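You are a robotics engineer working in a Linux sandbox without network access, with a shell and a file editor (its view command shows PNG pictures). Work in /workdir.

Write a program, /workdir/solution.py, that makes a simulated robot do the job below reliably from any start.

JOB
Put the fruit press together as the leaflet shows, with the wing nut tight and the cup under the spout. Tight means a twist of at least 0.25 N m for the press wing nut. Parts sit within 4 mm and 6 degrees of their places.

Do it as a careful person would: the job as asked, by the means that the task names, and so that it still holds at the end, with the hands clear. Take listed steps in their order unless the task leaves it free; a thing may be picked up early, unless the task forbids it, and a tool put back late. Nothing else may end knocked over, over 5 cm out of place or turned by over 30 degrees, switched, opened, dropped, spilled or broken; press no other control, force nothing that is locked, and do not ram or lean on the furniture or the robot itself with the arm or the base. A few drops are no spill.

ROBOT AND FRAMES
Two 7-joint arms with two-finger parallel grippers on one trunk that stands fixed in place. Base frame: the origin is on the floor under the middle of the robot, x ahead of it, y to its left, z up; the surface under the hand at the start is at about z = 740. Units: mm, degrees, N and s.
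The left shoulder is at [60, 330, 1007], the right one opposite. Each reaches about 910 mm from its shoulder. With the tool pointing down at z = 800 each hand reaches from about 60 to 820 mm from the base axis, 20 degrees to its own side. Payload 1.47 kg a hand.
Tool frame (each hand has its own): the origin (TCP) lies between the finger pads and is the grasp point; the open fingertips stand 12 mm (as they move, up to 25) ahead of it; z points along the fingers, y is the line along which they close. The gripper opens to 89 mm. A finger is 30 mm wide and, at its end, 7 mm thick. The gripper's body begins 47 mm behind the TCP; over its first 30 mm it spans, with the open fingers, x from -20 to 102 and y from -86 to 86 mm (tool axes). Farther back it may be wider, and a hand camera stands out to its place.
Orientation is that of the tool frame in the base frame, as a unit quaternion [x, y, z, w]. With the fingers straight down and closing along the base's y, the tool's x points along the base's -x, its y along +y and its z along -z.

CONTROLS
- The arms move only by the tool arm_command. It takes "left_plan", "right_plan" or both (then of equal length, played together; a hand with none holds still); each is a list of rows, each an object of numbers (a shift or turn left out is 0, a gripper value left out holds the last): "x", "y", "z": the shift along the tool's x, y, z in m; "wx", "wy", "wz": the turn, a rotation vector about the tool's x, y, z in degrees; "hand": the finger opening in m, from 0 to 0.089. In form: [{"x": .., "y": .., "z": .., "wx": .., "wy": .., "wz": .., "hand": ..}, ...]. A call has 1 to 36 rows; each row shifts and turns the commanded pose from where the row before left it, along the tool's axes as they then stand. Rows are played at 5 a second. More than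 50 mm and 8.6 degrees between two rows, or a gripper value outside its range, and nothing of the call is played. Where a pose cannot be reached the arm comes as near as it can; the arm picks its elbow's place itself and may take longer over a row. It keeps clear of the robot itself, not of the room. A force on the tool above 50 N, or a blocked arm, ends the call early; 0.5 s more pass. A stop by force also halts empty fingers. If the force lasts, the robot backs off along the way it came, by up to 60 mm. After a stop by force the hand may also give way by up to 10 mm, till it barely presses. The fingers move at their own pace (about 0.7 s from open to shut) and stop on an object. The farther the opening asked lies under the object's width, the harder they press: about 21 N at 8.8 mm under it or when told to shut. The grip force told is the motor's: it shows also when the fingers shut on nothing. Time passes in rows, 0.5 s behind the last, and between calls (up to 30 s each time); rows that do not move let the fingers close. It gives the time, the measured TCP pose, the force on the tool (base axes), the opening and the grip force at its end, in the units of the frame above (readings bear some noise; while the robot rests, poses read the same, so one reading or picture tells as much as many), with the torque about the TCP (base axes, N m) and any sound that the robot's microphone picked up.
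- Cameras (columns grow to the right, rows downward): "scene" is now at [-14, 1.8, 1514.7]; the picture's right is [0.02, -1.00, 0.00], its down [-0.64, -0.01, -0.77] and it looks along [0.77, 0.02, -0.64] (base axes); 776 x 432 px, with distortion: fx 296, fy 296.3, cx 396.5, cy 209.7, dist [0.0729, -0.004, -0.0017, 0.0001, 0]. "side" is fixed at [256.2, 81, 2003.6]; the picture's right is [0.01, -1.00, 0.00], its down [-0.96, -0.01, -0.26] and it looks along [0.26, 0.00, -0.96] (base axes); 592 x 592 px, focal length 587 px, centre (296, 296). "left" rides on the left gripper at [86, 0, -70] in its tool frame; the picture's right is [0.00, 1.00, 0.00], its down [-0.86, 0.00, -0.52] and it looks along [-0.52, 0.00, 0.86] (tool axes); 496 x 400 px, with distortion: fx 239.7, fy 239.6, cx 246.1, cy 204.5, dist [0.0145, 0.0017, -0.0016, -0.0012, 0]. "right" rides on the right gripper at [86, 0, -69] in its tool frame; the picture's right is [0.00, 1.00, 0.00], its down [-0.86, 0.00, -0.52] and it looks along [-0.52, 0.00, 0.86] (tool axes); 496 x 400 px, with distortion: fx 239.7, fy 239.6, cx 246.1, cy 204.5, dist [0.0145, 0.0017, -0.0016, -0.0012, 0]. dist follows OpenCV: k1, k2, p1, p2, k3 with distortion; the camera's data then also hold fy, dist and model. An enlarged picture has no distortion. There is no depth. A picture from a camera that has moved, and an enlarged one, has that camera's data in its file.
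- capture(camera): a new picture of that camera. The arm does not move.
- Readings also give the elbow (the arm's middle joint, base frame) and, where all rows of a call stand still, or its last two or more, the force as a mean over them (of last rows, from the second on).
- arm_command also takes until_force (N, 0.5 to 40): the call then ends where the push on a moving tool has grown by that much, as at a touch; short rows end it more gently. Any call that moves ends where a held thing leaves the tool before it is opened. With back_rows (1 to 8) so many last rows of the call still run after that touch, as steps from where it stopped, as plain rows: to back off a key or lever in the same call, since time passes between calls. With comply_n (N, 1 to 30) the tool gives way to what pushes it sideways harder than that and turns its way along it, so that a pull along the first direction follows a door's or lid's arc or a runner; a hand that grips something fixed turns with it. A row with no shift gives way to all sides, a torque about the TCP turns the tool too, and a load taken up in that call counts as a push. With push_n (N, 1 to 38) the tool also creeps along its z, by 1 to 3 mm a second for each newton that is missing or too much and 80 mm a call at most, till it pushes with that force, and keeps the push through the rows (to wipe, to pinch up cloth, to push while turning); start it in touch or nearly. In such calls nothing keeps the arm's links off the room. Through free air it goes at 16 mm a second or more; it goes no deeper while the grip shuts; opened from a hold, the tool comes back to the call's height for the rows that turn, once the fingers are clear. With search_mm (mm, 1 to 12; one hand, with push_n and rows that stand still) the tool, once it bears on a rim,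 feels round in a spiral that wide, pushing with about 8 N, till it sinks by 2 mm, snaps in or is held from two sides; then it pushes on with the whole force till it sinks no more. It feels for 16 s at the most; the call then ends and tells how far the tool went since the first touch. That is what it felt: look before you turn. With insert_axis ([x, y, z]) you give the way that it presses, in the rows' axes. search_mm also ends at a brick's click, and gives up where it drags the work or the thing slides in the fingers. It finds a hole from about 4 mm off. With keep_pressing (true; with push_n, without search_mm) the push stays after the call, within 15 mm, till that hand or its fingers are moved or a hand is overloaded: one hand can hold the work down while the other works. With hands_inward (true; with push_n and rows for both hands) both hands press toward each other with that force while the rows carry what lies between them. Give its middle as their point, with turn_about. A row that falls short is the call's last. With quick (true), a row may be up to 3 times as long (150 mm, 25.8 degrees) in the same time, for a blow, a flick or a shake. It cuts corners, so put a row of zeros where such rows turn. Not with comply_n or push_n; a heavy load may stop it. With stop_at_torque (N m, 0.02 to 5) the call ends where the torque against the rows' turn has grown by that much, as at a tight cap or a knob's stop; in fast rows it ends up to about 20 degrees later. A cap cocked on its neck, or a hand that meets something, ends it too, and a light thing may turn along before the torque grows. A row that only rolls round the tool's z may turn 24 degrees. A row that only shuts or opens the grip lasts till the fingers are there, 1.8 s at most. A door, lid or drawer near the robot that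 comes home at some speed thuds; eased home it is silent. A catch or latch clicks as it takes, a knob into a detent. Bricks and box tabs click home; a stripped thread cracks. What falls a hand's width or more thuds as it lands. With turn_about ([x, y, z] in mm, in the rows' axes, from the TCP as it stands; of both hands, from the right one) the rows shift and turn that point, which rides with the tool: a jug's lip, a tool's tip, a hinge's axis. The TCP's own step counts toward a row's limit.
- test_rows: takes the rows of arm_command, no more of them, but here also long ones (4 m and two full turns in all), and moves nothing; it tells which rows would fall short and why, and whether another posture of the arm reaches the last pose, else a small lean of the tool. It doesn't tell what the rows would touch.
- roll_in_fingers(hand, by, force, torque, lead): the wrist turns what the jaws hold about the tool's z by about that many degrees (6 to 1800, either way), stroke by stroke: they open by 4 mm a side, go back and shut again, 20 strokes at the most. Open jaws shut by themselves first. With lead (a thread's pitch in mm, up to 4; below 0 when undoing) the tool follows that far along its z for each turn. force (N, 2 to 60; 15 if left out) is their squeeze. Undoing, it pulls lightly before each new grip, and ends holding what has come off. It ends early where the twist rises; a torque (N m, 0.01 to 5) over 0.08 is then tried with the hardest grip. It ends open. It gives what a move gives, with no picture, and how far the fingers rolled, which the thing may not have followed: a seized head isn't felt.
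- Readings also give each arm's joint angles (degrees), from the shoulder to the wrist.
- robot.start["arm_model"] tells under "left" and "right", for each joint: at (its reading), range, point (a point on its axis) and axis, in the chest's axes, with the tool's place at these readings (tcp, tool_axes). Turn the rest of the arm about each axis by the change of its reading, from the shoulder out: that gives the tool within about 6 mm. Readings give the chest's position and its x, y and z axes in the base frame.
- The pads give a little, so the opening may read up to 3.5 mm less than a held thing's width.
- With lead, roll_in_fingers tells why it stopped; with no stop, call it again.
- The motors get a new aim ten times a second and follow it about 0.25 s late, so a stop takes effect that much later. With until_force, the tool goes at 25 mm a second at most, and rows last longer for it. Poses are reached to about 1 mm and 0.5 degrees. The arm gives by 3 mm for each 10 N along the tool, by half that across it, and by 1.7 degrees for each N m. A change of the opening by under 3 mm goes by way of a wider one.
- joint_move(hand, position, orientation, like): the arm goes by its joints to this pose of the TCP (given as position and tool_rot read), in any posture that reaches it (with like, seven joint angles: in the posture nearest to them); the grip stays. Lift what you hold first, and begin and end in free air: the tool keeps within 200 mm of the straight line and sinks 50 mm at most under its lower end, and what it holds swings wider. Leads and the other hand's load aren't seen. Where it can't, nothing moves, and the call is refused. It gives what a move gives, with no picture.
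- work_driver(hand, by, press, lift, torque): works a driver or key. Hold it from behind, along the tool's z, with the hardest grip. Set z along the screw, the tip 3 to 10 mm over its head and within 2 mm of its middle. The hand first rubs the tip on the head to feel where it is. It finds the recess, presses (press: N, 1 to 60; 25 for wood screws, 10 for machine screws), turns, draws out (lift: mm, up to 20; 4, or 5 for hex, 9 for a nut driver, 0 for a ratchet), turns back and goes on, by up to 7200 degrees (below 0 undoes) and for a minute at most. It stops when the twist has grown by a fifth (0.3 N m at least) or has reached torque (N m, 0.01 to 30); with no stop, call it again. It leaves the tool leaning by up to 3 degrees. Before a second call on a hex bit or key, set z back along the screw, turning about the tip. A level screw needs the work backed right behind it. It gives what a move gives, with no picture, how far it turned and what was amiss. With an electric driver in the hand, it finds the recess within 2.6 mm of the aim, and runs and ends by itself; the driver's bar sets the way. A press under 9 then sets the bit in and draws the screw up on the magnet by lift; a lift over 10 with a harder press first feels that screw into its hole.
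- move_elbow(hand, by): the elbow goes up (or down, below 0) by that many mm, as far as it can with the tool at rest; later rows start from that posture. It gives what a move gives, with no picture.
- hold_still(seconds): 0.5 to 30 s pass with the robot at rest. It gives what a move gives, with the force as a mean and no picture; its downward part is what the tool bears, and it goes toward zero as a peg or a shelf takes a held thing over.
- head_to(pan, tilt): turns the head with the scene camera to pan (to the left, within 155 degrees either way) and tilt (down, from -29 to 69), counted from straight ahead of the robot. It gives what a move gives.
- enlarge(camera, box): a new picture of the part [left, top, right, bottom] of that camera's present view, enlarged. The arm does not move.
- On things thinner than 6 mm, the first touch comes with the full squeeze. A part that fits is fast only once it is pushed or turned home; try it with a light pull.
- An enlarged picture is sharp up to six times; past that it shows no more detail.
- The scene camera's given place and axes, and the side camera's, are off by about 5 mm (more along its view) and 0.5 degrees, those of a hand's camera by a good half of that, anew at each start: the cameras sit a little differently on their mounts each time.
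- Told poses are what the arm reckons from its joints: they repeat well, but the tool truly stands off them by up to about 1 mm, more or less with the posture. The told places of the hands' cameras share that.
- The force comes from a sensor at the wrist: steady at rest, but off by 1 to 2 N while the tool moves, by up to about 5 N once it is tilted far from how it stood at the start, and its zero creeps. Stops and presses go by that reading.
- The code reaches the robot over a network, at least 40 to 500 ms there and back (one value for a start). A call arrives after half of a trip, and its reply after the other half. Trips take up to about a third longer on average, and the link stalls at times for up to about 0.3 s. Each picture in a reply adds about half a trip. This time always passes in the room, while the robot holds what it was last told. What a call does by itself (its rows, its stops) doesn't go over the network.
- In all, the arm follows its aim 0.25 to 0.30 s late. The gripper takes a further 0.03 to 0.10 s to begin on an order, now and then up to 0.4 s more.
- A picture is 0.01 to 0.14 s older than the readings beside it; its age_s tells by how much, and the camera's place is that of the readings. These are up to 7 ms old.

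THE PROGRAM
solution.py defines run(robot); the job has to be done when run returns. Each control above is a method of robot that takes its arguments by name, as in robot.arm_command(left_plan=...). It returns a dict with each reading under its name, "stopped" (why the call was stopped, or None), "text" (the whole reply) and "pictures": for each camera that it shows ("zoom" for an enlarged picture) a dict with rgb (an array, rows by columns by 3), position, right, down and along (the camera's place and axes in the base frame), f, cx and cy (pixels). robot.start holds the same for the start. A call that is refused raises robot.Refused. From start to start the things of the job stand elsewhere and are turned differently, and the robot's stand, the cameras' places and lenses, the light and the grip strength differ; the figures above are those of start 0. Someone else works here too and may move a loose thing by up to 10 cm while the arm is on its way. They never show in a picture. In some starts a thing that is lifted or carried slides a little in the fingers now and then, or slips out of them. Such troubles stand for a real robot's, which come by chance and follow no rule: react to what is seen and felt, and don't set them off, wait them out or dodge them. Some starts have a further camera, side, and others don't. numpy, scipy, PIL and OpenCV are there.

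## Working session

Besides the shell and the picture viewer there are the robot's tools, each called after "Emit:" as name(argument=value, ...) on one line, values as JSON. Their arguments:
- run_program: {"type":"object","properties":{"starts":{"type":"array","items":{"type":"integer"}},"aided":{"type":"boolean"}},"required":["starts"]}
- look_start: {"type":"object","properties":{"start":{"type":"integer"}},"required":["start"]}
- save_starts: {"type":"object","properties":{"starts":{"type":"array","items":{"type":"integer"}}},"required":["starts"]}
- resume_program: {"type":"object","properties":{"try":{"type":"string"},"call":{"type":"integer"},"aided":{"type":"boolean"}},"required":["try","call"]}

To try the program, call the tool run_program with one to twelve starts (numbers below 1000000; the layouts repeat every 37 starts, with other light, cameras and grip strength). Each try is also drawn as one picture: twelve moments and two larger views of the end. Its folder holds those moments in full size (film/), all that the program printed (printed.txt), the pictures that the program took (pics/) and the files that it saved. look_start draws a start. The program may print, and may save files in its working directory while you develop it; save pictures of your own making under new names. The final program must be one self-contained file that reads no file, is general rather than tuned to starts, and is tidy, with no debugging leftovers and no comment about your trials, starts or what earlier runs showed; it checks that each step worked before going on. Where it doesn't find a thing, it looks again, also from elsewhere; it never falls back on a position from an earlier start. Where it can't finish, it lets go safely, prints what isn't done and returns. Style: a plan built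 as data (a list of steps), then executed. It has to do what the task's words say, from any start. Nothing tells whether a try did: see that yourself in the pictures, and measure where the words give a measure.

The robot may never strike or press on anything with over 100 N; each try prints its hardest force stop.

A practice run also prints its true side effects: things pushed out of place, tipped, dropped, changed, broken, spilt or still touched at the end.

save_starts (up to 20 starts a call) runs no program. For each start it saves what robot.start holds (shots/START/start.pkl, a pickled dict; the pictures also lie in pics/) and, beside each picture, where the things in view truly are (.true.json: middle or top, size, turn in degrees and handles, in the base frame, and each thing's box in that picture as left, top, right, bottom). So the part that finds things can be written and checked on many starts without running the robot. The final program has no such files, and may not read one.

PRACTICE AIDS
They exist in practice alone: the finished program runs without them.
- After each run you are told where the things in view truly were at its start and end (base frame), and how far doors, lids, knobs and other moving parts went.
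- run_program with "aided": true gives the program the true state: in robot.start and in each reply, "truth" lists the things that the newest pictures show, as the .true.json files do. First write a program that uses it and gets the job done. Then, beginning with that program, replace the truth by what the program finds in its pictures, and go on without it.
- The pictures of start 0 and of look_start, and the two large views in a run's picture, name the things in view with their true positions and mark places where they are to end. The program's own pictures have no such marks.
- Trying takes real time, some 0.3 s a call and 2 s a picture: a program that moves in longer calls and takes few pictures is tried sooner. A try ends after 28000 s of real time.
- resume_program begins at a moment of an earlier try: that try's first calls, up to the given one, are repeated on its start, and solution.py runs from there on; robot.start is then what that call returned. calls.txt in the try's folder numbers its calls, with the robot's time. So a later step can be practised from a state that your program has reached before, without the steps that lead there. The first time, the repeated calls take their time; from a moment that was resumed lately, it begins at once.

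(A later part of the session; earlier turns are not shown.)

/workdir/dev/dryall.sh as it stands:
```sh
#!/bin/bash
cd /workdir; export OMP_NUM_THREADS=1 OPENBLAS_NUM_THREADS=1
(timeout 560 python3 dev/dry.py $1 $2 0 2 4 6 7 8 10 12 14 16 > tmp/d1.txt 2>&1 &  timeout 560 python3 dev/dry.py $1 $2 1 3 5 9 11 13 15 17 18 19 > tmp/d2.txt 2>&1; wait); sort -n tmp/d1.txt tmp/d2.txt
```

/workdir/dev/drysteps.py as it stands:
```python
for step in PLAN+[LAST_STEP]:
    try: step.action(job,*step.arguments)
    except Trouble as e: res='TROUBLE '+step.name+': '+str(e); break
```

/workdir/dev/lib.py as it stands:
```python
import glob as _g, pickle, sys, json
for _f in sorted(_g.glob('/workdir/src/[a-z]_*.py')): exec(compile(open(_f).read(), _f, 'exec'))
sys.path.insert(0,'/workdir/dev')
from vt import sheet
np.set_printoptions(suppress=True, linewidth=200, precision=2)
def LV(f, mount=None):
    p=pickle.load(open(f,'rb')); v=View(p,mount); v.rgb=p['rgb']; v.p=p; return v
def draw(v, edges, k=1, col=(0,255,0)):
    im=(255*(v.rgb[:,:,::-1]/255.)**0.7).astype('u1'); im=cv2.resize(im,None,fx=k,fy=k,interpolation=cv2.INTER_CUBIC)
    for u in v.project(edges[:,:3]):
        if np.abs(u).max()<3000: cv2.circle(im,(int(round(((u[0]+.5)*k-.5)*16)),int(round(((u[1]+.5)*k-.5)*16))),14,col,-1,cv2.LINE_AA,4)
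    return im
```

```bash
cd /workdir && cat dev/dry.py | head -70; dev/dryall.sh 1 12 | cut -c1-170
```

```text
# kinematic dry run of the planning on saved layouts (dev only): python3 dev/dry.py seed jitter starts...
exec(open('/workdir/dev/lib.py').read())
import time, copy, traceback
LAY=pickle.load(open('/workdir/tmp/layouts.pkl','rb'))
class Fake:
    class Refused(Exception): pass
    def __init__(s,n):
        s.start=pickle.load(open(f'/workdir/shots/{n}/start.pkl','rb')); s.r={k:v for k,v in s.start.items() if k!='pictures'}; s.t=0; s.calls=0; s.pics=0
    def out(s,stopped=None):
        s.calls+=1; s.t+=0.9
        for a in s.job.bench.arms:
            s.r[a.side+'_elbow']=np.array(a.posture(a.aim[None]).balls[0,-1]); s.r[a.side+"_joint angles"]=[0]*6+[a.sign*a.posture(a.aim[None]).roll[0]]
        return dict(s.r,stopped=stopped)
    def arm_command(s,**k):
        for h in('left','right'):
            for row in k.get(h+'_plan',[]):
                R=Rotation.from_quat(s.r[h+'_tool_rot']); d=np.array([row.get(c,0) for c in 'xyz'])*1000; w=np.array([row.get('w'+c,0) for c in 'xyz'])
                assert length(d)<=50 and (length(w)<=8.6 or length(w[:2])<1e-6 and abs(w[2])<=24),(d,w)
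                s.r[h+'_position']=s.r[h+'_position']+R.apply(d); s.r[h+'_tool_rot']=(R*Rotation.from_rotvec(w,degrees=True)).as_quat(); s.t+=max(0.2,length(d)/25*('until_force' in k))
                if 'hand' in row: s.r[h+'_grip_width']=row['hand']*1000 or s.w
        if k.get('until_force') in (3,6,8,10):
            for h in('left','right'):
                if h+'_plan' in k and s.job.hands.hold: s.r[h+'_position']=s.r[h+'_position']+3*UP
        if 'until_force' in k and k['until_force']==5: return s.out('pull')
        if k.get('stop_at_torque') and s.job.nut_turned>2000: s.seated=True; return s.out('torque')
        if getattr(s,'seated',0):
            for h in('left','right'): s.r[h+'_moment']=[0,0,1.0]
        return s.out()
    def joint_move(s,hand,position,orientation,like): s.r[hand+'_position']=np.array(position); s.r[hand+'_tool_rot']=orientation; s.t+=2.5; return s.out()
    def move_elbow(s,**k): s.t-=0.9; return s.out()
def stub(job,robot,d):
    b=job.bench
    def find_press():
        job.clear_hands(); b.set_press(d['press'].copy())
    def survey():
        job.clear_hands(); b.room.things.pop('unseen',None)
        if b.rack is not None: return
        for p in d['leaflet']: b.room.things['leaflet']=[Leaflet(p,p[3])]
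        b.put_rack(d['rack'].copy())
        for k in b.wanted:
            for p in d[k]: b.put(Part(k,p),p.copy())
    b.find_press=find_press; b.survey=survey
    for a in b.arms:
        def look(points=None): robot.pics+=1
        a.look=look; a.search=lambda *x:None
    g=globals()
    def spot(views,shape,centre,half,z=TABLE,strictness=1): return [np.array(centre,float).copy()]
    g['spot']=spot; g['fit']=lambda views,outline,guess,freedom,spans=None,mount=None:(guess.copy(),1.0,mount)
    g['best_fit']=lambda view,outline,guess,*a:(guess.copy(),1.0)
    g['fit_press']=lambda views,rough:(rough.copy(),1.0,np.zeros(6))
    take=Hands.take
    def take2(hold,*a,**k):
        robot.w=hold.grip.width; job.note.append('%s%s%+d'%(hold.part.kind[:2],hold.arm.side[0].upper(),hold.grip.lean) if hold.part.kind!='slat' else '%s%s'%(hold.arm.side[0].upper(),hold.grip.lean or '')); return take(job.hands,hold,*a,**k)
    job.hands.take=take2; job.note=[]
    sd=Hands.set_down
    def sd2(s): job.note.append('>'); return sd(job.hands,s)
    job.hands.set_down=sd2
def layout(n,rng,jit):
    d=copy.deepcopy(LAY[n])
    if n==4: d['cup']=[placing_of((225,-271))]
    if jit:
        sh=np.r_[rng.uniform(-jit,jit)*0.5,rng.uniform(-jit,jit)*1.5,0,0,0,0]
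        for k,v in d.items():
            for p in (v if isinstance(v,list) else [v]): p+=sh
    return d
if __name__=='__main__':
    rng=np.random.default_rng(int(sys.argv[1]))
    for n in map(int,sys.argv[3:]):
        d=layout(n,rng,float(sys.argv[2])); robot=Fake(n); job=robot.job=Job(robot); stub(job,robot,d); t=time.time(); res='ok'
        exec(open('/workdir/dev/drysteps.py').read())
                                               ~~~~~~~~~^^^^^^^^^^^^^^^^^^^^^^^^^^^^^^^^^^^^^^^^^^^^^^
                                               ~~~~~~~~~^^^^^^^^^^^^^^^^^^^^^^^^^^^^^^^^^^^^^^^^^^^^^^
                              ~~~~~~~~~~~~~~^^^^^^^^^^^^^^^^^^^^^^^^
                              ~~~~~~~~~~~~~~^^^^^^^^^^^^^^^^^^^^^^^^
                    ~~~~^^^^^^^^^^^^^^^^^^^^^^^^^^^^^^^^^^^^^^^^^^^^^^^^^^^
                    ~~~~^^^^^^^^^^^^^^^^^^^^^^^^^^^^^^^^^^^^^^^^^^^^^^^^^^^
                ^^^^^^^^^^
                ^^^^^^^^^^
    exec(open('/workdir/dev/drysteps.py').read())
    exec(open('/workdir/dev/drysteps.py').read())
    for guess in (self.rack, *self.spot_rack([view], self.rack, 130))]
    for guess in (self.rack, *self.spot_rack([view], self.rack, 130))]
    plans = {level: Plan(view, centre, z + level, np.add(half, size), step) for level in levels}
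    plans = {level: Plan(view, centre, z + level, np.add(half, size), step) for level in levels}
    seen = [each for view in views for each in sightings(view, SHAPES["rack"], centre, half, apart=40)]
    seen = [each for view in views for each in sightings(view, SHAPES["rack"], centre, half, apart=40)]
    self.bench.locate_rack(self.bench.by_distance(self.bench.rack)[0])
    self.bench.locate_rack(self.bench.by_distance(self.bench.rack)[0])
    self.seen = view.shows(self.points)
    self.seen = view.shows(self.points)
    ~~~~^^^^^^^^^^^^^^^^^^^^^^^^^^^^^^^^^^^^^^^^^
    ~~~~^^^^^^^^^^^^^^^^^^^^^^^^^^^^^^^^^^^^^^^^^
    ~~~~~~~~~~~~~~~~~~~~~~^^^^^^^^^^^^^^^^^^^^^^^^^^^^^^^^^^^^^^^^^^^^
    ~~~~~~~~~~~~~~~~~~~~~~^^^^^^^^^^^^^^^^^^^^^^^^^^^^^^^^^^^^^^^^^^^^
  File "/workdir/dev/dry.py", line 70, in <module>
  File "/workdir/dev/dry.py", line 70, in <module>
  File "/workdir/src/c_view.py", line 234, in __init__
  File "/workdir/src/c_view.py", line 234, in __init__
  File "/workdir/src/c_view.py", line 255, in sightings
  File "/workdir/src/c_view.py", line 255, in sightings
  File "/workdir/src/e_bench.py", line 222, in spot_rack
  File "/workdir/src/e_bench.py", line 222, in spot_rack
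  File "/workdir/src/e_bench.py", line 301, in locate_rack
  File "/workdir/src/e_bench.py", line 301, in locate_rack
  File "/workdir/src/g_steps.py", line 129, in stand_slat
  File "/workdir/src/g_steps.py", line 129, in stand_slat
  File "<string>", line 2, in <module>
  File "<string>", line 2, in <module>
AttributeError: 'NoneType' object has no attribute 'shows'
AttributeError: 'NoneType' object has no attribute 'shows'
Traceback (most recent call last):
Traceback (most recent call last):
```

```bash
cd /workdir && ls src dev && wc -l src/*.py
```

```text
dev:
drop.py
drops.py
dry.py
dryall.sh
drysteps.py
e.py
f.sh
inj.py
kin.py
layouts.py
lg.sh
lib.py
log.py
mk.sh
pics.py
pk.py
r.sh
res.py
res2.py
res3.py
shape.py
st.py
sub.py
surv.py
vt.py
xcore.py

src:
a_head.py
b_room.py
c_view.py
c_z_shapes.py
c_zz_strays.py
d_arm.py
e_bench.py
f_job.py
g_steps.py
   108 src/a_head.py
    92 src/b_room.py
   272 src/c_view.py
   158 src/c_z_shapes.py
   202 src/c_zz_strays.py
   337 src/d_arm.py
   356 src/e_bench.py
   507 src/f_job.py
   300 src/g_steps.py
  2332 total
```

```bash
cd /workdir && cat dev/dry.py && cat dev/dryall.sh && cat dev/mk.sh
```

```text
# kinematic dry run of the planning on saved layouts (dev only): python3 dev/dry.py seed jitter starts...
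exec(open('/workdir/dev/lib.py').read())
import time, copy, traceback
LAY=pickle.load(open('/workdir/tmp/layouts.pkl','rb'))
class Fake:
    class Refused(Exception): pass
    def __init__(s,n):
        s.start=pickle.load(open(f'/workdir/shots/{n}/start.pkl','rb')); s.r={k:v for k,v in s.start.items() if k!='pictures'}; s.t=0; s.calls=0; s.pics=0
    def out(s,stopped=None):
        s.calls+=1; s.t+=0.9
        for a in s.job.bench.arms:
            s.r[a.side+'_elbow']=np.array(a.posture(a.aim[None]).balls[0,-1]); s.r[a.side+"_joint angles"]=[0]*6+[a.sign*a.posture(a.aim[None]).roll[0]]
        return dict(s.r,stopped=stopped)
    def arm_command(s,**k):
        for h in('left','right'):
            for row in k.get(h+'_plan',[]):
                R=Rotation.from_quat(s.r[h+'_tool_rot']); d=np.array([row.get(c,0) for c in 'xyz'])*1000; w=np.array([row.get('w'+c,0) for c in 'xyz'])
                assert length(d)<=50 and (length(w)<=8.6 or length(w[:2])<1e-6 and abs(w[2])<=24),(d,w)
                s.r[h+'_position']=s.r[h+'_position']+R.apply(d); s.r[h+'_tool_rot']=(R*Rotation.from_rotvec(w,degrees=True)).as_quat(); s.t+=max(0.2,length(d)/25*('until_force' in k))
                if 'hand' in row: s.r[h+'_grip_width']=row['hand']*1000 or s.w
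        if k.get('until_force') in (3,6,8,10):
            for h in('left','right'):
                if h+'_plan' in k and s.job.hands.hold: s.r[h+'_position']=s.r[h+'_position']+3*UP
        if 'until_force' in k and k['until_force']==5: return s.out('pull')
        if k.get('stop_at_torque') and s.job.nut_turned>2000: s.seated=True; return s.out('torque')
        if getattr(s,'seated',0):
            for h in('left','right'): s.r[h+'_moment']=[0,0,1.0]
        return s.out()
    def joint_move(s,hand,position,orientation,like): s.r[hand+'_position']=np.array(position); s.r[hand+'_tool_rot']=orientation; s.t+=2.5; return s.out()
    def move_elbow(s,**k): s.t-=0.9; return s.out()
def stub(job,robot,d):
    b=job.bench
    def find_press():
        job.clear_hands(); b.set_press(d['press'].copy())
    def survey():
        job.clear_hands(); b.room.things.pop('unseen',None)
        if b.rack is not None: return
        for p in d['leaflet']: b.room.things['leaflet']=[Leaflet(p,p[3])]
        b.put_rack(d['rack'].copy())
        for k in b.wanted:
            for p in d[k]: b.put(Part(k,p),p.copy())
    b.find_press=find_press; b.survey=survey
    for a in b.arms:
        def look(points=None): robot.pics+=1
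        a.look=look; a.search=lambda *x:None
    g=globals()
    def spot(views,shape,centre,half,z=TABLE,strictness=1): return [np.array(centre,float).copy()]
    g['spot']=spot; g['fit']=lambda views,outline,guess,freedom,spans=None,mount=None:(guess.copy(),1.0,mount)
    g['best_fit']=lambda view,outline,guess,*a:(guess.copy(),1.0)
    g['fit_press']=lambda views,rough:(rough.copy(),1.0,np.zeros(6))
    take=Hands.take
    def take2(hold,*a,**k):
        robot.w=hold.grip.width; job.note.append('%s%s%+d'%(hold.part.kind[:2],hold.arm.side[0].upper(),hold.grip.lean) if hold.part.kind!='slat' else '%s%s'%(hold.arm.side[0].upper(),hold.grip.lean or '')); return take(job.hands,hold,*a,**k)
    job.hands.take=take2; job.note=[]
    sd=Hands.set_down
    def sd2(s): job.note.append('>'); return sd(job.hands,s)
    job.hands.set_down=sd2
def layout(n,rng,jit):
    d=copy.deepcopy(LAY[n])
    if n==4: d['cup']=[placing_of((225,-271))]
    if jit:
        sh=np.r_[rng.uniform(-jit,jit)*0.5,rng.uniform(-jit,jit)*1.5,0,0,0,0]
        for k,v in d.items():
            for p in (v if isinstance(v,list) else [v]): p+=sh
    return d
if __name__=='__main__':
    rng=np.random.default_rng(int(sys.argv[1]))
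    for n in map(int,sys.argv[3:]):
        d=layout(n,rng,float(sys.argv[2])); robot=Fake(n); job=robot.job=Job(robot); stub(job,robot,d); t=time.time(); res='ok'
        exec(open('/workdir/dev/drysteps.py').read())
        print(n,d['press'][:2].round(),res,'sim%d calls%d pics%d cpu%d'%(robot.t,robot.calls,robot.pics,time.time()-t),' '.join(job.note),flush=True)
#!/bin/bash
cd /workdir; export OMP_NUM_THREADS=1 OPENBLAS_NUM_THREADS=1
(timeout 560 python3 dev/dry.py $1 $2 0 2 4 6 7 8 10 12 14 16 > tmp/d1.txt 2>&1 &  timeout 560 python3 dev/dry.py $1 $2 1 3 5 9 11 13 15 17 18 19 > tmp/d2.txt 2>&1; wait); sort -n tmp/d1.txt tmp/d2.txt
#!/bin/bash
# dev/mk.sh runfile [statefile]
cd /workdir
cat src/[a-z]_*.py dev/log.py > solution.py
if [ -n "$2" ]; then python3 - "$2" >> solution.py <<'P'
import sys,base64,zlib,re
print('STATE = %r\nSTATE_N = %s'%(base64.b64encode(zlib.compress(open(sys.argv[1],'rb').read())),re.search(r'state_(\d+)',sys.argv[1]).group(1)))
P
else echo "STATE = None" >> solution.py; fi
cat $1 >> solution.py
python3 -m py_compile solution.py
```

```bash
cd /workdir && cat src/a_head.py src/b_room.py src/e_bench.py
```

```text
"""Puts the fruit press together in the order of its leaflet.

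Lengths are in mm and angles in degrees, in the robot's base frame. A pose is an array
[x, y, z, yaw, lean, roll]: yaw is the heading of the tool's x (the camera's side), lean tips the
hand's body toward that side, and roll turns it about its x. With both zero the tool points down.
"""
import contextlib
import itertools
import math
from collections.abc import Callable, Sequence
from dataclasses import astuple, dataclass, field, replace

import cv2
import numpy as np
from scipy.ndimage import gaussian_filter1d
from scipy.optimize import least_squares
from scipy.spatial.transform import Rotation

TABLE = 740.0
BOARD_TOP = 756.0
TRAY_FLOOR = 816.0
POCKET_TOP = 834.0
POCKET_RADIUS = 70.0
SPINDLE_TOP = 975.0
HOOP_FOOT = 919.0
NUT_START = 969.5
NUT_SEAT = 958.0
PITCH = 2.0
CUP_DISTANCE = 145.0
UP = np.array([0.0, 0.0, 1.0])


class Trouble(Exception):
    """An action did not have the result that it should have."""


# ---------------------------------------------------------------------------- geometry

def wrap(angle, period=360.0):
    return (angle + period / 2) % period - period / 2


def heading(angle):
    angle = np.radians(angle)
    return np.stack([np.cos(angle), np.sin(angle), np.zeros_like(angle)], -1)


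def bearing(vector):
    return np.degrees(np.arctan2(vector[..., 1], vector[..., 0]))


def length(vector):
    return np.linalg.norm(vector, axis=-1)


def unit(vector):
    return vector / np.maximum(length(vector), 1e-9)[..., None]


def dot(a, b):
    return (a * b).sum(-1)


def angle_between(a, b):
    return np.degrees(np.arccos(np.clip(dot(unit(a), unit(b)), -1, 1)))


def square_to(vector, axis):
    return unit(vector - dot(vector, axis)[..., None] * axis)


def at(place, z):
    return np.array([place[0], place[1], z], float)


def pose_of(position, yaw=0.0, lean=0.0):
    return np.array([*position, yaw, lean, 0.0], float)


def moved(pose, shift):
    return pose + np.r_[shift, 0.0, 0.0, 0.0]


def axes_of(pose):
    """The tool's axes, as columns, for one pose or for many."""
    return Rotation.from_euler("ZYX", pose[..., 3:] + [0, 0, 180], degrees=True).as_matrix()


def tipped(pose, tilt, pivot):
    """The pose turned about the pivot by a rotation vector of the base frame."""
    if not np.any(tilt):
        return pose
    turn = Rotation.from_rotvec(tilt, degrees=True)
    angles = (turn * Rotation.from_matrix(axes_of(pose))).as_euler("ZYX", degrees=True) - [0, 0, 180]
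    return np.r_[pivot + turn.apply(pose[:3] - pivot), pose[3:] + wrap(angles - pose[3:])]


def sweep(first, last, step):
    """Evenly spaced values up to the last, the first left out."""
    return np.linspace(first, last, 1 + max(1, math.ceil(abs(last - first) / step)))[1:]


def between(start, end, step, turn):
    """Poses along a straight move, its start left out."""
    change = end - start
    count = max(1, math.ceil(max(length(change[:3]) / step, np.abs(change[3:]).sum() / turn)))
    return start + np.arange(1, count + 1)[:, None] / count * change


# ---------------------------------------------------------------------------- shapes and room

def loft(*sections, spacing=18.0):
    """Points on a solid with rectangular sections (z, x from, x to, y from, y to)."""
    points = []
    for first, last in itertools.pairwise(np.array(sections, float)):
        layers = math.ceil(abs(last[0] - first[0]) / spacing) + 1
        for z, x0, x1, y0, y1 in np.linspace(first, last, layers):
            xs = np.linspace(x0, x1, math.ceil(abs(x1 - x0) / spacing) + 1)
            ys = np.linspace(y0, y1, math.ceil(abs(y1 - y0) / spacing) + 1)
            points += [(x, y, z) for x in xs for y in ys if x in (x0, x1) or y in (y0, y1)]
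    return np.array(points)


HAND_BODY = np.vstack([
    loft((-48, -19, 27, -50, 50), (-100, -30, 33, -50, 50), (-192, -37, 37, -46, 46), spacing=26),
    loft((-83, -56, -32, -16, 16), (-122, -56, -32, -16, 16)),
    loft((-68, 88, 98, -14, 14), (-84, 76, 110, -14, 14), (-100, 84, 102, -14, 14)),
    [(x, 0, -48) for x in (-8, 4, 16)] + [(50, 0, -112), (66, 0, -101)],
])


def fingertip(opening):
    """How far the fingertips stand ahead of the TCP."""
    return math.sqrt(55 ** 2 - (opening / 2 - 8.6) ** 2) - 29.7


def hand_points(opening):
    gap, tip = opening / 2, fingertip(opening)
    finger = np.vstack([
        loft((tip, -16, 16, gap, gap + 7), (tip - 10, -16, 16, gap, gap + 14),
             (tip - 46, -16, 16, gap, gap + 18)),
        loft((tip - 46, -7, 7, gap + 18, gap + 20), (-36 - gap * 0.76, -7, 7, 50, 53 + gap * 0.74)),
    ])
    return np.vstack([HAND_BODY, finger, finger * [1, -1, 1]])


@dataclass
class Prism:
    """An upright obstacle: a rectangle of these half sides, grown by a radius."""
    place: np.ndarray
    top: float
    radius: float = 0.0
    half: tuple = (0.0, 0.0)
    yaw: float = 0.0
    bottom: float = 0.0

    def distance(self, points):
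        x, y = points[..., 0] - self.place[0], points[..., 1] - self.place[1]
        cos, sin, _ = heading(self.yaw)
        along, across = np.abs(x * cos + y * sin) - self.half[0], np.abs(y * cos - x * sin) - self.half[1]
        outside = np.hypot(np.maximum(along, 0), np.maximum(across, 0))
        beside = outside + np.minimum(np.maximum(along, across), 0) - self.radius
        above = np.maximum(points[..., 2] - self.top, self.bottom - points[..., 2])
        return np.where(above > 0, np.hypot(np.maximum(beside, 0), above), np.maximum(beside, above))


@dataclass
class Leaflet:
    """The leaflet, which leans back from its foot line; yaw is the way that it leans."""
    place: np.ndarray
    yaw: float
    half_width: float = 230.0
    top: float = 1005.0

    def distance(self, points):
        offset = points - at(self.place, TABLE)
        ahead = offset @ (0.5 * UP - 0.866 * heading(self.yaw))
        beside = np.abs(offset @ heading(self.yaw + 90)) - self.half_width
        return np.maximum(np.maximum(ahead, beside), points[..., 2] - self.top)


@dataclass
class Room:
    """What the arms have to keep clear of, by name."""
    things: dict = field(default_factory=dict)
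    wall: float = -math.inf

    def clearance(self, points, radii, ignore=()):
        """The least gap for each set of balls (points: poses by balls by 3)."""
        gap = points[..., 1] - self.wall
        if "table" not in ignore:
            gap = np.minimum(gap, points[..., 2] - TABLE)
        gap = gap - radii
        low = (points[..., 2] - radii).min(0, initial=math.inf)
        for name, solids in self.things.items():
            for solid in solids if name not in ignore else ():
                near = low < solid.top + 40
                gap[:, near] = np.minimum(gap[:, near], solid.distance(points[:, near]) - radii[near])
        return np.minimum(gap.min(-1), 40.0)



# ---------------------------------------------------------------------------- finding things

@dataclass(eq=False)
class Part:
    """A loose part. A slat in the rack has a slot: its place in the rack's own frame. A stray is
    a part that is not standing where it should. The hand may come near the things it is amid."""
    kind: str
    placing: np.ndarray = None
    slot: tuple = None
    stray: bool = False
    amid: tuple = ()


SLOTS = [(x, y, 6.0) for y in (-66, 0, 66) for x in (-90, -30, 30, 90)]
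PRESS_SOLIDS = ("board", "tray", "stack", "basket")


def around(place, radius, z):
    return circle(radius, z)[::3, :3] + at(place, 0)


def fit_press(views, rough):
    """The press's placing, the share of its edges found, and the mount of the views' camera."""
    for view in views:
        view.remount(np.zeros(6))
    rays = [(view, unit(at(tray, POCKET_TOP - 6) - view.eye))
            for view in views for tray in spot([view], SHAPES["tray"], rough, 40)[:1]]

    def misses(values):
        gaps = [np.cross(at(values, POCKET_TOP - 6) - view.eye - view.axes @ values[2:], ray) for view, ray in rays]
        return np.concatenate([*gaps, values[2:] / 4, (values[:2] - rough[:2]) / 20])

    values = least_squares(misses, np.r_[rough[:2], 0, 0, 0]).x
    fits = []
    for spans in ((4, 2.5), (6, 4, 2.5), (9, 6, 4, 2.5)):
        guess, mount = placing_of(values, yaw=rough[3]), np.r_[values[2:], 0, 0, 0]
        guess, _, mount = fit(views, tray_outline, guess, (6, 6, 0, 4, 0, 0), spans, mount)
        fits.append(fit(views, ring_outline, guess, (4, 4, 0, 2, 0, 0), (3, 2, 1, 0.7), mount))
    return max(fits, key=lambda found: found[1])


class Bench:
    """Knows where the press and the loose parts are, and looks for them."""
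    TABLE_HALF = np.array([330.0, 590.0])

    def __init__(self, robot):
        self.link, self.room = Link(robot), Room(wall=-520.0)
        self.arms = left, right = [Arm(self.link, self.room, side) for side in ("left", "right")]
        left.other, right.other = right, left
        self.room.things.update(
            robot=[Prism(arm.shoulder, 1000, 85) for arm in self.arms], stack=[], basket=[],
            unseen=[Prism((700, 0), SPINDLE_TOP, half=(450, 1200))])
        self.press = self.head_mount = self.rack = None
        self.wanted = {"plate": 1, "spacer": 3, "hoop": 1, "washer": 1, "nut": 1, "cup": 1}
        self.parts = [Part("slat", slot=slot) for slot in SLOTS]
        self.on_table = []

    def loose(self, kind):
        return [part for part in self.parts if part.kind == kind and not part.stray]

    def strays(self):
        return [part for part in self.parts if part.stray]

    def put(self, part, placing):
        """Notes where a loose part stands."""
        part.placing = placing
        if part not in self.parts:
            self.parts.append(part)
        self.room.things[part] = [SHAPES[part.kind].solid(placing)]
        if not part.stray:
            self.on_table.append(placing[:2])

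    def forget(self, part):
        self.parts.remove(part)
        self.room.things.pop(part, None)

    def lose(self, part):
        """Notes that a part is no longer at its placing, but likely near it."""
        if part in self.parts:
            self.forget(part)
        self.parts.append(Part(part.kind, part.placing, stray=True))

    def in_rack(self, slot):
        return self.rack + np.r_[turn_of(self.rack) @ slot, 0, 0, 0]

    def put_rack(self, placing):
        if self.rack is not None:
            placing[3] = self.rack[3] + wrap(placing[3] - self.rack[3], 180)
        self.rack = placing
        self.room.things["rack"] = [SHAPES["rack"].solid(placing)]
        for slat in self.parts:
            if slat.slot is not None:
                self.put(slat, self.in_rack(slat.slot))

    def on_press(self, points):
        solids = [solid for name in PRESS_SOLIDS for solid in self.room.things[name]]
        return any(solid.distance(points).min() < 0 for solid in solids)

    def under_tray(self, part):
        points = SHAPES[part.kind].extent(part.placing)
        return ((length(points[:, :2] - self.press[:2]) < 101) & (points[:, 2] < TRAY_FLOOR - 12)).any()

    def amid_things(self, place):
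        """Whether a place lies between the things seen on the table, and so on the table too."""
        return (np.min(self.on_table, axis=0) - 30 < place[:2]).all() and \
            (place[:2] < np.max([*self.on_table, self.press[:2] + 220], axis=0)).all()

    def free_places(self, shape):
        """Placings on the table, between the things seen on it, with room for the shape."""
        low, high = np.min(self.on_table, axis=0), np.max(self.on_table, axis=0)
        places = np.array([(x, y, TABLE + 5) for x in np.arange(low[0], high[0], 40)
                           for y in np.arange(low[1], high[1], 40)])
        gaps = self.room.clearance(places[:, None], np.array([shape.radius]), ("table",))
        return [placing_of(place) for place in places[gaps > 20]]

    def use(self, arm):
        arm.other.park()
        if abs(arm.reading("joint angles")[2]) > 80:
            arm.park()
        return arm

    def by_distance(self, place):
        return sorted(self.arms, key=lambda arm: length(arm.shoulder[:2] - place[:2]))

    # ---- the press

    def overview(self, pan):
        for arm in self.arms:
            arm.park()
        self.link.call("head_to", pan=float(pan), tilt=55.0)
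        return View(self.link.picture("scene"), self.head_mount)

    def set_press(self, placing):
        self.press = placing
        self.room.wall = min(placing[1] - 780, -520.0)
        self.room.things["spindle"] = [Prism(placing, SPINDLE_TOP, 7)]
        self.room.things["tray"] = [
            Prism(placing, POCKET_TOP, 100, bottom=TRAY_FLOOR - 12), Prism(placing, TRAY_FLOOR, 84),
            Prism(placing[:3] + 115 * heading(placing[3]), POCKET_TOP - 8, half=(16, 13), yaw=placing[3])]
        self.room.things["board"] = [
            Prism(placing[:3] + 37.5 * heading(placing[3]), BOARD_TOP, half=(143, 105), yaw=placing[3])]

    def find_press(self):
        for pan in (0, 40, -40):
            view = self.overview(pan)
            for tray in spot([view], SHAPES["tray"], (600, 0), (400, 700)):
                close = View(self.link.picture("scene", view.box_round(around(tray, 220, BOARD_TOP))))
                for board in spot([close], SHAPES["board"], tray, 12):
                    for arm in self.arms:
                        arm.press = None
                    return self.set_press(placing_of(tray, yaw=board[3]))
        raise Trouble("the press is not in sight")

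    def calibrate(self, arm):
        """Measures the press, and how the hand's camera is mounted, from three sides."""
        points = np.vstack([around(self.press, 100, POCKET_TOP), at(self.press, SPINDLE_TOP)])
        outward = bearing(self.press[:3] - arm.shoulder)
        views = []
        for turn, aside, z in ((-115, 0, 1020), (0, 85, 1070), (115, 0, 1020)):
            shift = aside * heading(outward + 90 * np.sign(wrap(self.press[3] - outward)))
            self.use(arm).travel(arm.vantage(points, z, outward + turn, shift))
            views.append(arm.look(around(self.press, 115, POCKET_TOP)))
        placing, share, mount = fit_press(views, self.press)
        if share < 0.5:
            raise Trouble(f"the {arm.side} camera cannot make out the press")
        arm.press, arm.mount = placing, mount

    def measure_press(self):
        near, far = self.by_distance(self.press)
        if near.press is None:
            self.calibrate(near)
            self.set_press(near.press)
        if far.press is None and length(far.shoulder[:2] - self.press[:2]) < 830:
            self.calibrate(far)

    def follow_press(self):
        """Makes up for a small shift of the press, which stands loose on the table."""
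        arm = self.use(self.by_distance(self.press)[0])
        points = around(self.press, 105, POCKET_TOP)
        arm.travel(arm.vantage(points, 1040, bearing(self.press[:3] - arm.shoulder)))
        placing, share = best_fit(arm.look(points), tray_outline, arm.press, (3, 3, 0, 2, 0, 0), (3, 2, 1),
                                  (-6, 0, 6))
        shift = placing - arm.press
        if share > 0.25 and length(shift) > 1.5:
            for each in self.arms:
                each.press = None if each.press is None else each.press + shift
            self.set_press(arm.press)

    # ---- the loose things

    def survey(self):
        """Finds the leaflet, the rack and the parts on the table anew."""
        whole = self.overview(bearing(self.press[:3]))
        if self.head_mount is None:
            for tray in spot([whole], SHAPES["tray"], self.press, 40)[:1]:
                self.head_mount = np.r_[(self.press - tray)[:3] @ whole.axes, 0, 0, 0]
                whole.remount(self.head_mount)
        for placing in spot([whole], SHAPES["leaflet"], self.press[:2] + (220, 0), (180, 350))[:1]:
            self.room.things["leaflet"] = [Leaflet(placing, placing[3])]
        views = []
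        for side in (1, -1):
            corners = [(x, side * y, 0) for x in (-270, 300) for y in (0, self.TABLE_HALF[1])]
            box = whole.box_round(self.press[:3] + corners)
            views.append(View(self.link.picture("scene", box), self.head_mount))
        for part in [part for kind in self.wanted for part in self.loose(kind) if part.placing[2] == TABLE]:
            self.forget(part)
        racks = self.spot_rack(views, self.press, self.TABLE_HALF)
        if racks and (self.rack is None or all(length((rack - self.rack)[:2]) > 30 for rack in racks)):
            self.put_rack(racks[0])
        if self.rack is None:
            raise Trouble("the rack is not in sight")
        self.gather(views)
        self.room.things.pop("unseen", None)
        for offset in itertools.product((160, -150), (0, 240, -240, 460, -460)):
            if self.missing():
                self.gather([self.peek(self.press[:2] + offset)])

    def spot_rack(self, views, centre, half):
        """Placings at which the views show the rack, the clearest first. The board has its colour too."""
        seen = [each for view in views for each in sightings(view, SHAPES["rack"], centre, half, apart=40)]
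        return [placing for _, placing in sorted(seen, key=lambda each: -each[0])
                if not self.on_press(placed(rectangle(98, 66, 0), placing)[:, :3])][:3]

    def peek(self, place):
        """A wide picture from above of what the head may not see."""
        arm = self.use(self.by_distance(place)[0])
        arm.travel(arm.vantage(around(place, 70, TABLE), 1010, bearing(at(place, 0) - arm.shoulder)), 89)
        return arm.look()

    def missing(self):
        found = [part.kind for part in self.parts if part in self.room.things]
        return [kind for kind, count in self.wanted.items() if found.count(kind) < count]

    def gather(self, views):
        for kind in self.missing():
            for placing in spot(views, SHAPES[kind], self.press, self.TABLE_HALF):
                hidden = self.on_press(np.linspace(at(placing, TABLE + SHAPES[kind].height), views[0].eye, 80))
                free = all(length(placing[:2] - part.placing[:2]) > 35
                           for part in self.parts if part in self.room.things)
                if free and not hidden and kind in self.missing():
                    self.put(Part(kind), placing)
        for part in self.strays():
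            if len(self.loose(part.kind)) == self.wanted.get(part.kind):
                self.forget(part)

    def look_round(self, points, enlarged):
        """Pictures of the points from three sides."""
        arm, views = self.by_distance(points.mean(0))[0], []
        outward = bearing(points.mean(0) - arm.shoulder)
        for turn in (-115, 0, 115):
            self.use(arm).travel(arm.vantage(points, max(1020, points[:, 2].max() + 70), outward + turn), 89)
            views.append(arm.look(points if enlarged else None))
        return views

    def known(self, kind):
        """The placings of the parts of this kind that have been seen, the slats in the press included."""
        seen = [part.placing for part in self.parts if part.kind == kind and part in self.room.things]
        return seen + [solid.place for solid in self.room.things["basket"] if kind == "slat" and any(solid.half)]

    def pale_things(self):
        """Points round each of the slats and spacers whose places are known."""
        things = [SHAPES[kind].extent(placing) for kind in ("slat", "spacer") for placing in self.known(kind)]
        return things + [np.vstack([around(solid.place, solid.radius, z) for z in (TRAY_FLOOR + 40, solid.top)])
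                         for solid in self.room.things["stack"]]

    def inspect(self, kind, guess):
        """The placing of a part in any attitude as seen from three sides, and the share of its edges found."""
        points = SHAPES[kind].extent(guess)
        return BODIES[kind].fit(self.look_round(points + 15 * unit(points - points.mean(0)), True), guess)

    def measure_stray(self, part, guess):
        """Takes a close look at where a stray may lie; tells whether it is there."""
        placing, share = self.inspect(part.kind, guess)
        ends = BODIES[part.kind].attitudes(placing)
        found = share > 0.6 and all(length((end - other)[:3]) > 6 for end in ends for other in self.known(part.kind))
        if found:
            self.put(part, ends[0])
        return found

    def find_stray(self, part, likely=()):
        """Looks for a stray where it was last, at likely placings and round about; tells whether it is found."""
        likely = [part.placing] if self.room.things.pop(part, None) else likely
        if any(self.measure_stray(part, guess) for guess in likely):
            return True
        for offset in (np.zeros(3), *(230 * heading(np.arange(0, 360, 60)))):
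            place = part.placing[:3] + offset
            with contextlib.suppress(Trouble):
                views = self.look_round(around(place, 75, BOARD_TOP), False)
                search = Search(views, BODIES[part.kind], self.room, self.pale_things())
                if any(self.measure_stray(part, guess) for guess in search.placings(place)):
                    return True
        return False

    def locate_rack(self, arm):
        points = around(self.rack, 110, TABLE)
        self.use(arm).travel(arm.vantage(points, 1030, bearing(self.rack[:3] - arm.shoulder)))
        view = arm.look()
        fits = [best_fit(view, rack_outline, guess, (5, 5, 0, 3, 0, 0), (5, 3, 1.5), range(-16, 17, 8))
                for guess in (self.rack, *self.spot_rack([view], self.rack, 130))]
        placing, share = max(fits, key=lambda found: found[1])
        if share < 0.27:
            raise Trouble("the rack is not where it was")
        self.put_rack(placing)

    def measure(self, arm, shape, placing, yaw):
        """The placing of a thing as seen from close by; None if it is not about where expected."""
        top = placing[2] + shape.height
        points = around(placing, shape.radius + 18, top - 5)
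        self.use(arm).travel(arm.vantage(points, top + 60 + shape.radius, yaw))
        view = arm.look(points)
        for guess in spot([view], shape, placing, 16, placing[2], strictness=0.4):
            placing, share, _ = fit([view], shape.outline, guess, (3, 3, 0, 6 * (len(shape.yaws) > 1), 0, 0))
            if share > 0.45:
                return placing
        return None

    def locate(self, arm, part, yaw):
        """Measures a part, and follows it if it has been moved."""
        shape = SHAPES[part.kind]
        others = [other.placing for other in self.parts if other is not part]
        for turn in (0, 0, 90):
            placing = self.measure(arm, shape, part.placing, yaw + turn)
            if placing is not None:
                return self.put(part, placing)
            for guess in spot([arm.look()], shape, part.placing, 130, strictness=0.7):
                if all(length(guess[:2] - other[:2]) > 35 for other in others):
                    self.put(part, guess)
                    break
        self.lose(part)
        raise Trouble(f"the {part.kind} is not where it was")

    def locate_mark(self, arm):
        """Measures the cup's place anew, since tightening the nut can turn the press."""
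        mark = placing_of(self.press[:3] + CUP_DISTANCE * heading(self.press[3]), BOARD_TOP)
        for turn, shift in ((0, 0), (50, -25), (-50, 25)):
            guess = moved(mark, shift * heading(self.press[3] + 90))
            placing = self.measure(arm, SHAPES["mark"], guess, self.press[3] + turn)
            if placing is not None:
                return placing
        raise Trouble("the cup's ring is not in sight")

    @staticmethod
    def offset(arm, kind, placing):
        """How far a thing under the hand is from this placing; infinite if it is not seen."""
        found, share, _ = fit([arm.look()], SHAPES[kind].outline, placing, (2, 2, 0, 0, 0, 0), (3, 1.5))
        return (found - placing)[:3] if share > 0.3 else np.full(3, math.inf)

    @staticmethod
    def measure_slat(arm, placing):
        """The placing of the upright slat that is expected under the hand; None if there is none."""
        view = arm.look(np.vstack([around(placing, 28, placing[2] + z) for z in (55, 115)]))
        placing, share = best_fit(view, slat_outline, placing, (2, 2, 0, 0.7, 0.3, 0.3), (2, 1, 0.6),
                                  np.linspace(-7.5, 7.5, 7))
        return placing if share > 0.6 else None
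```

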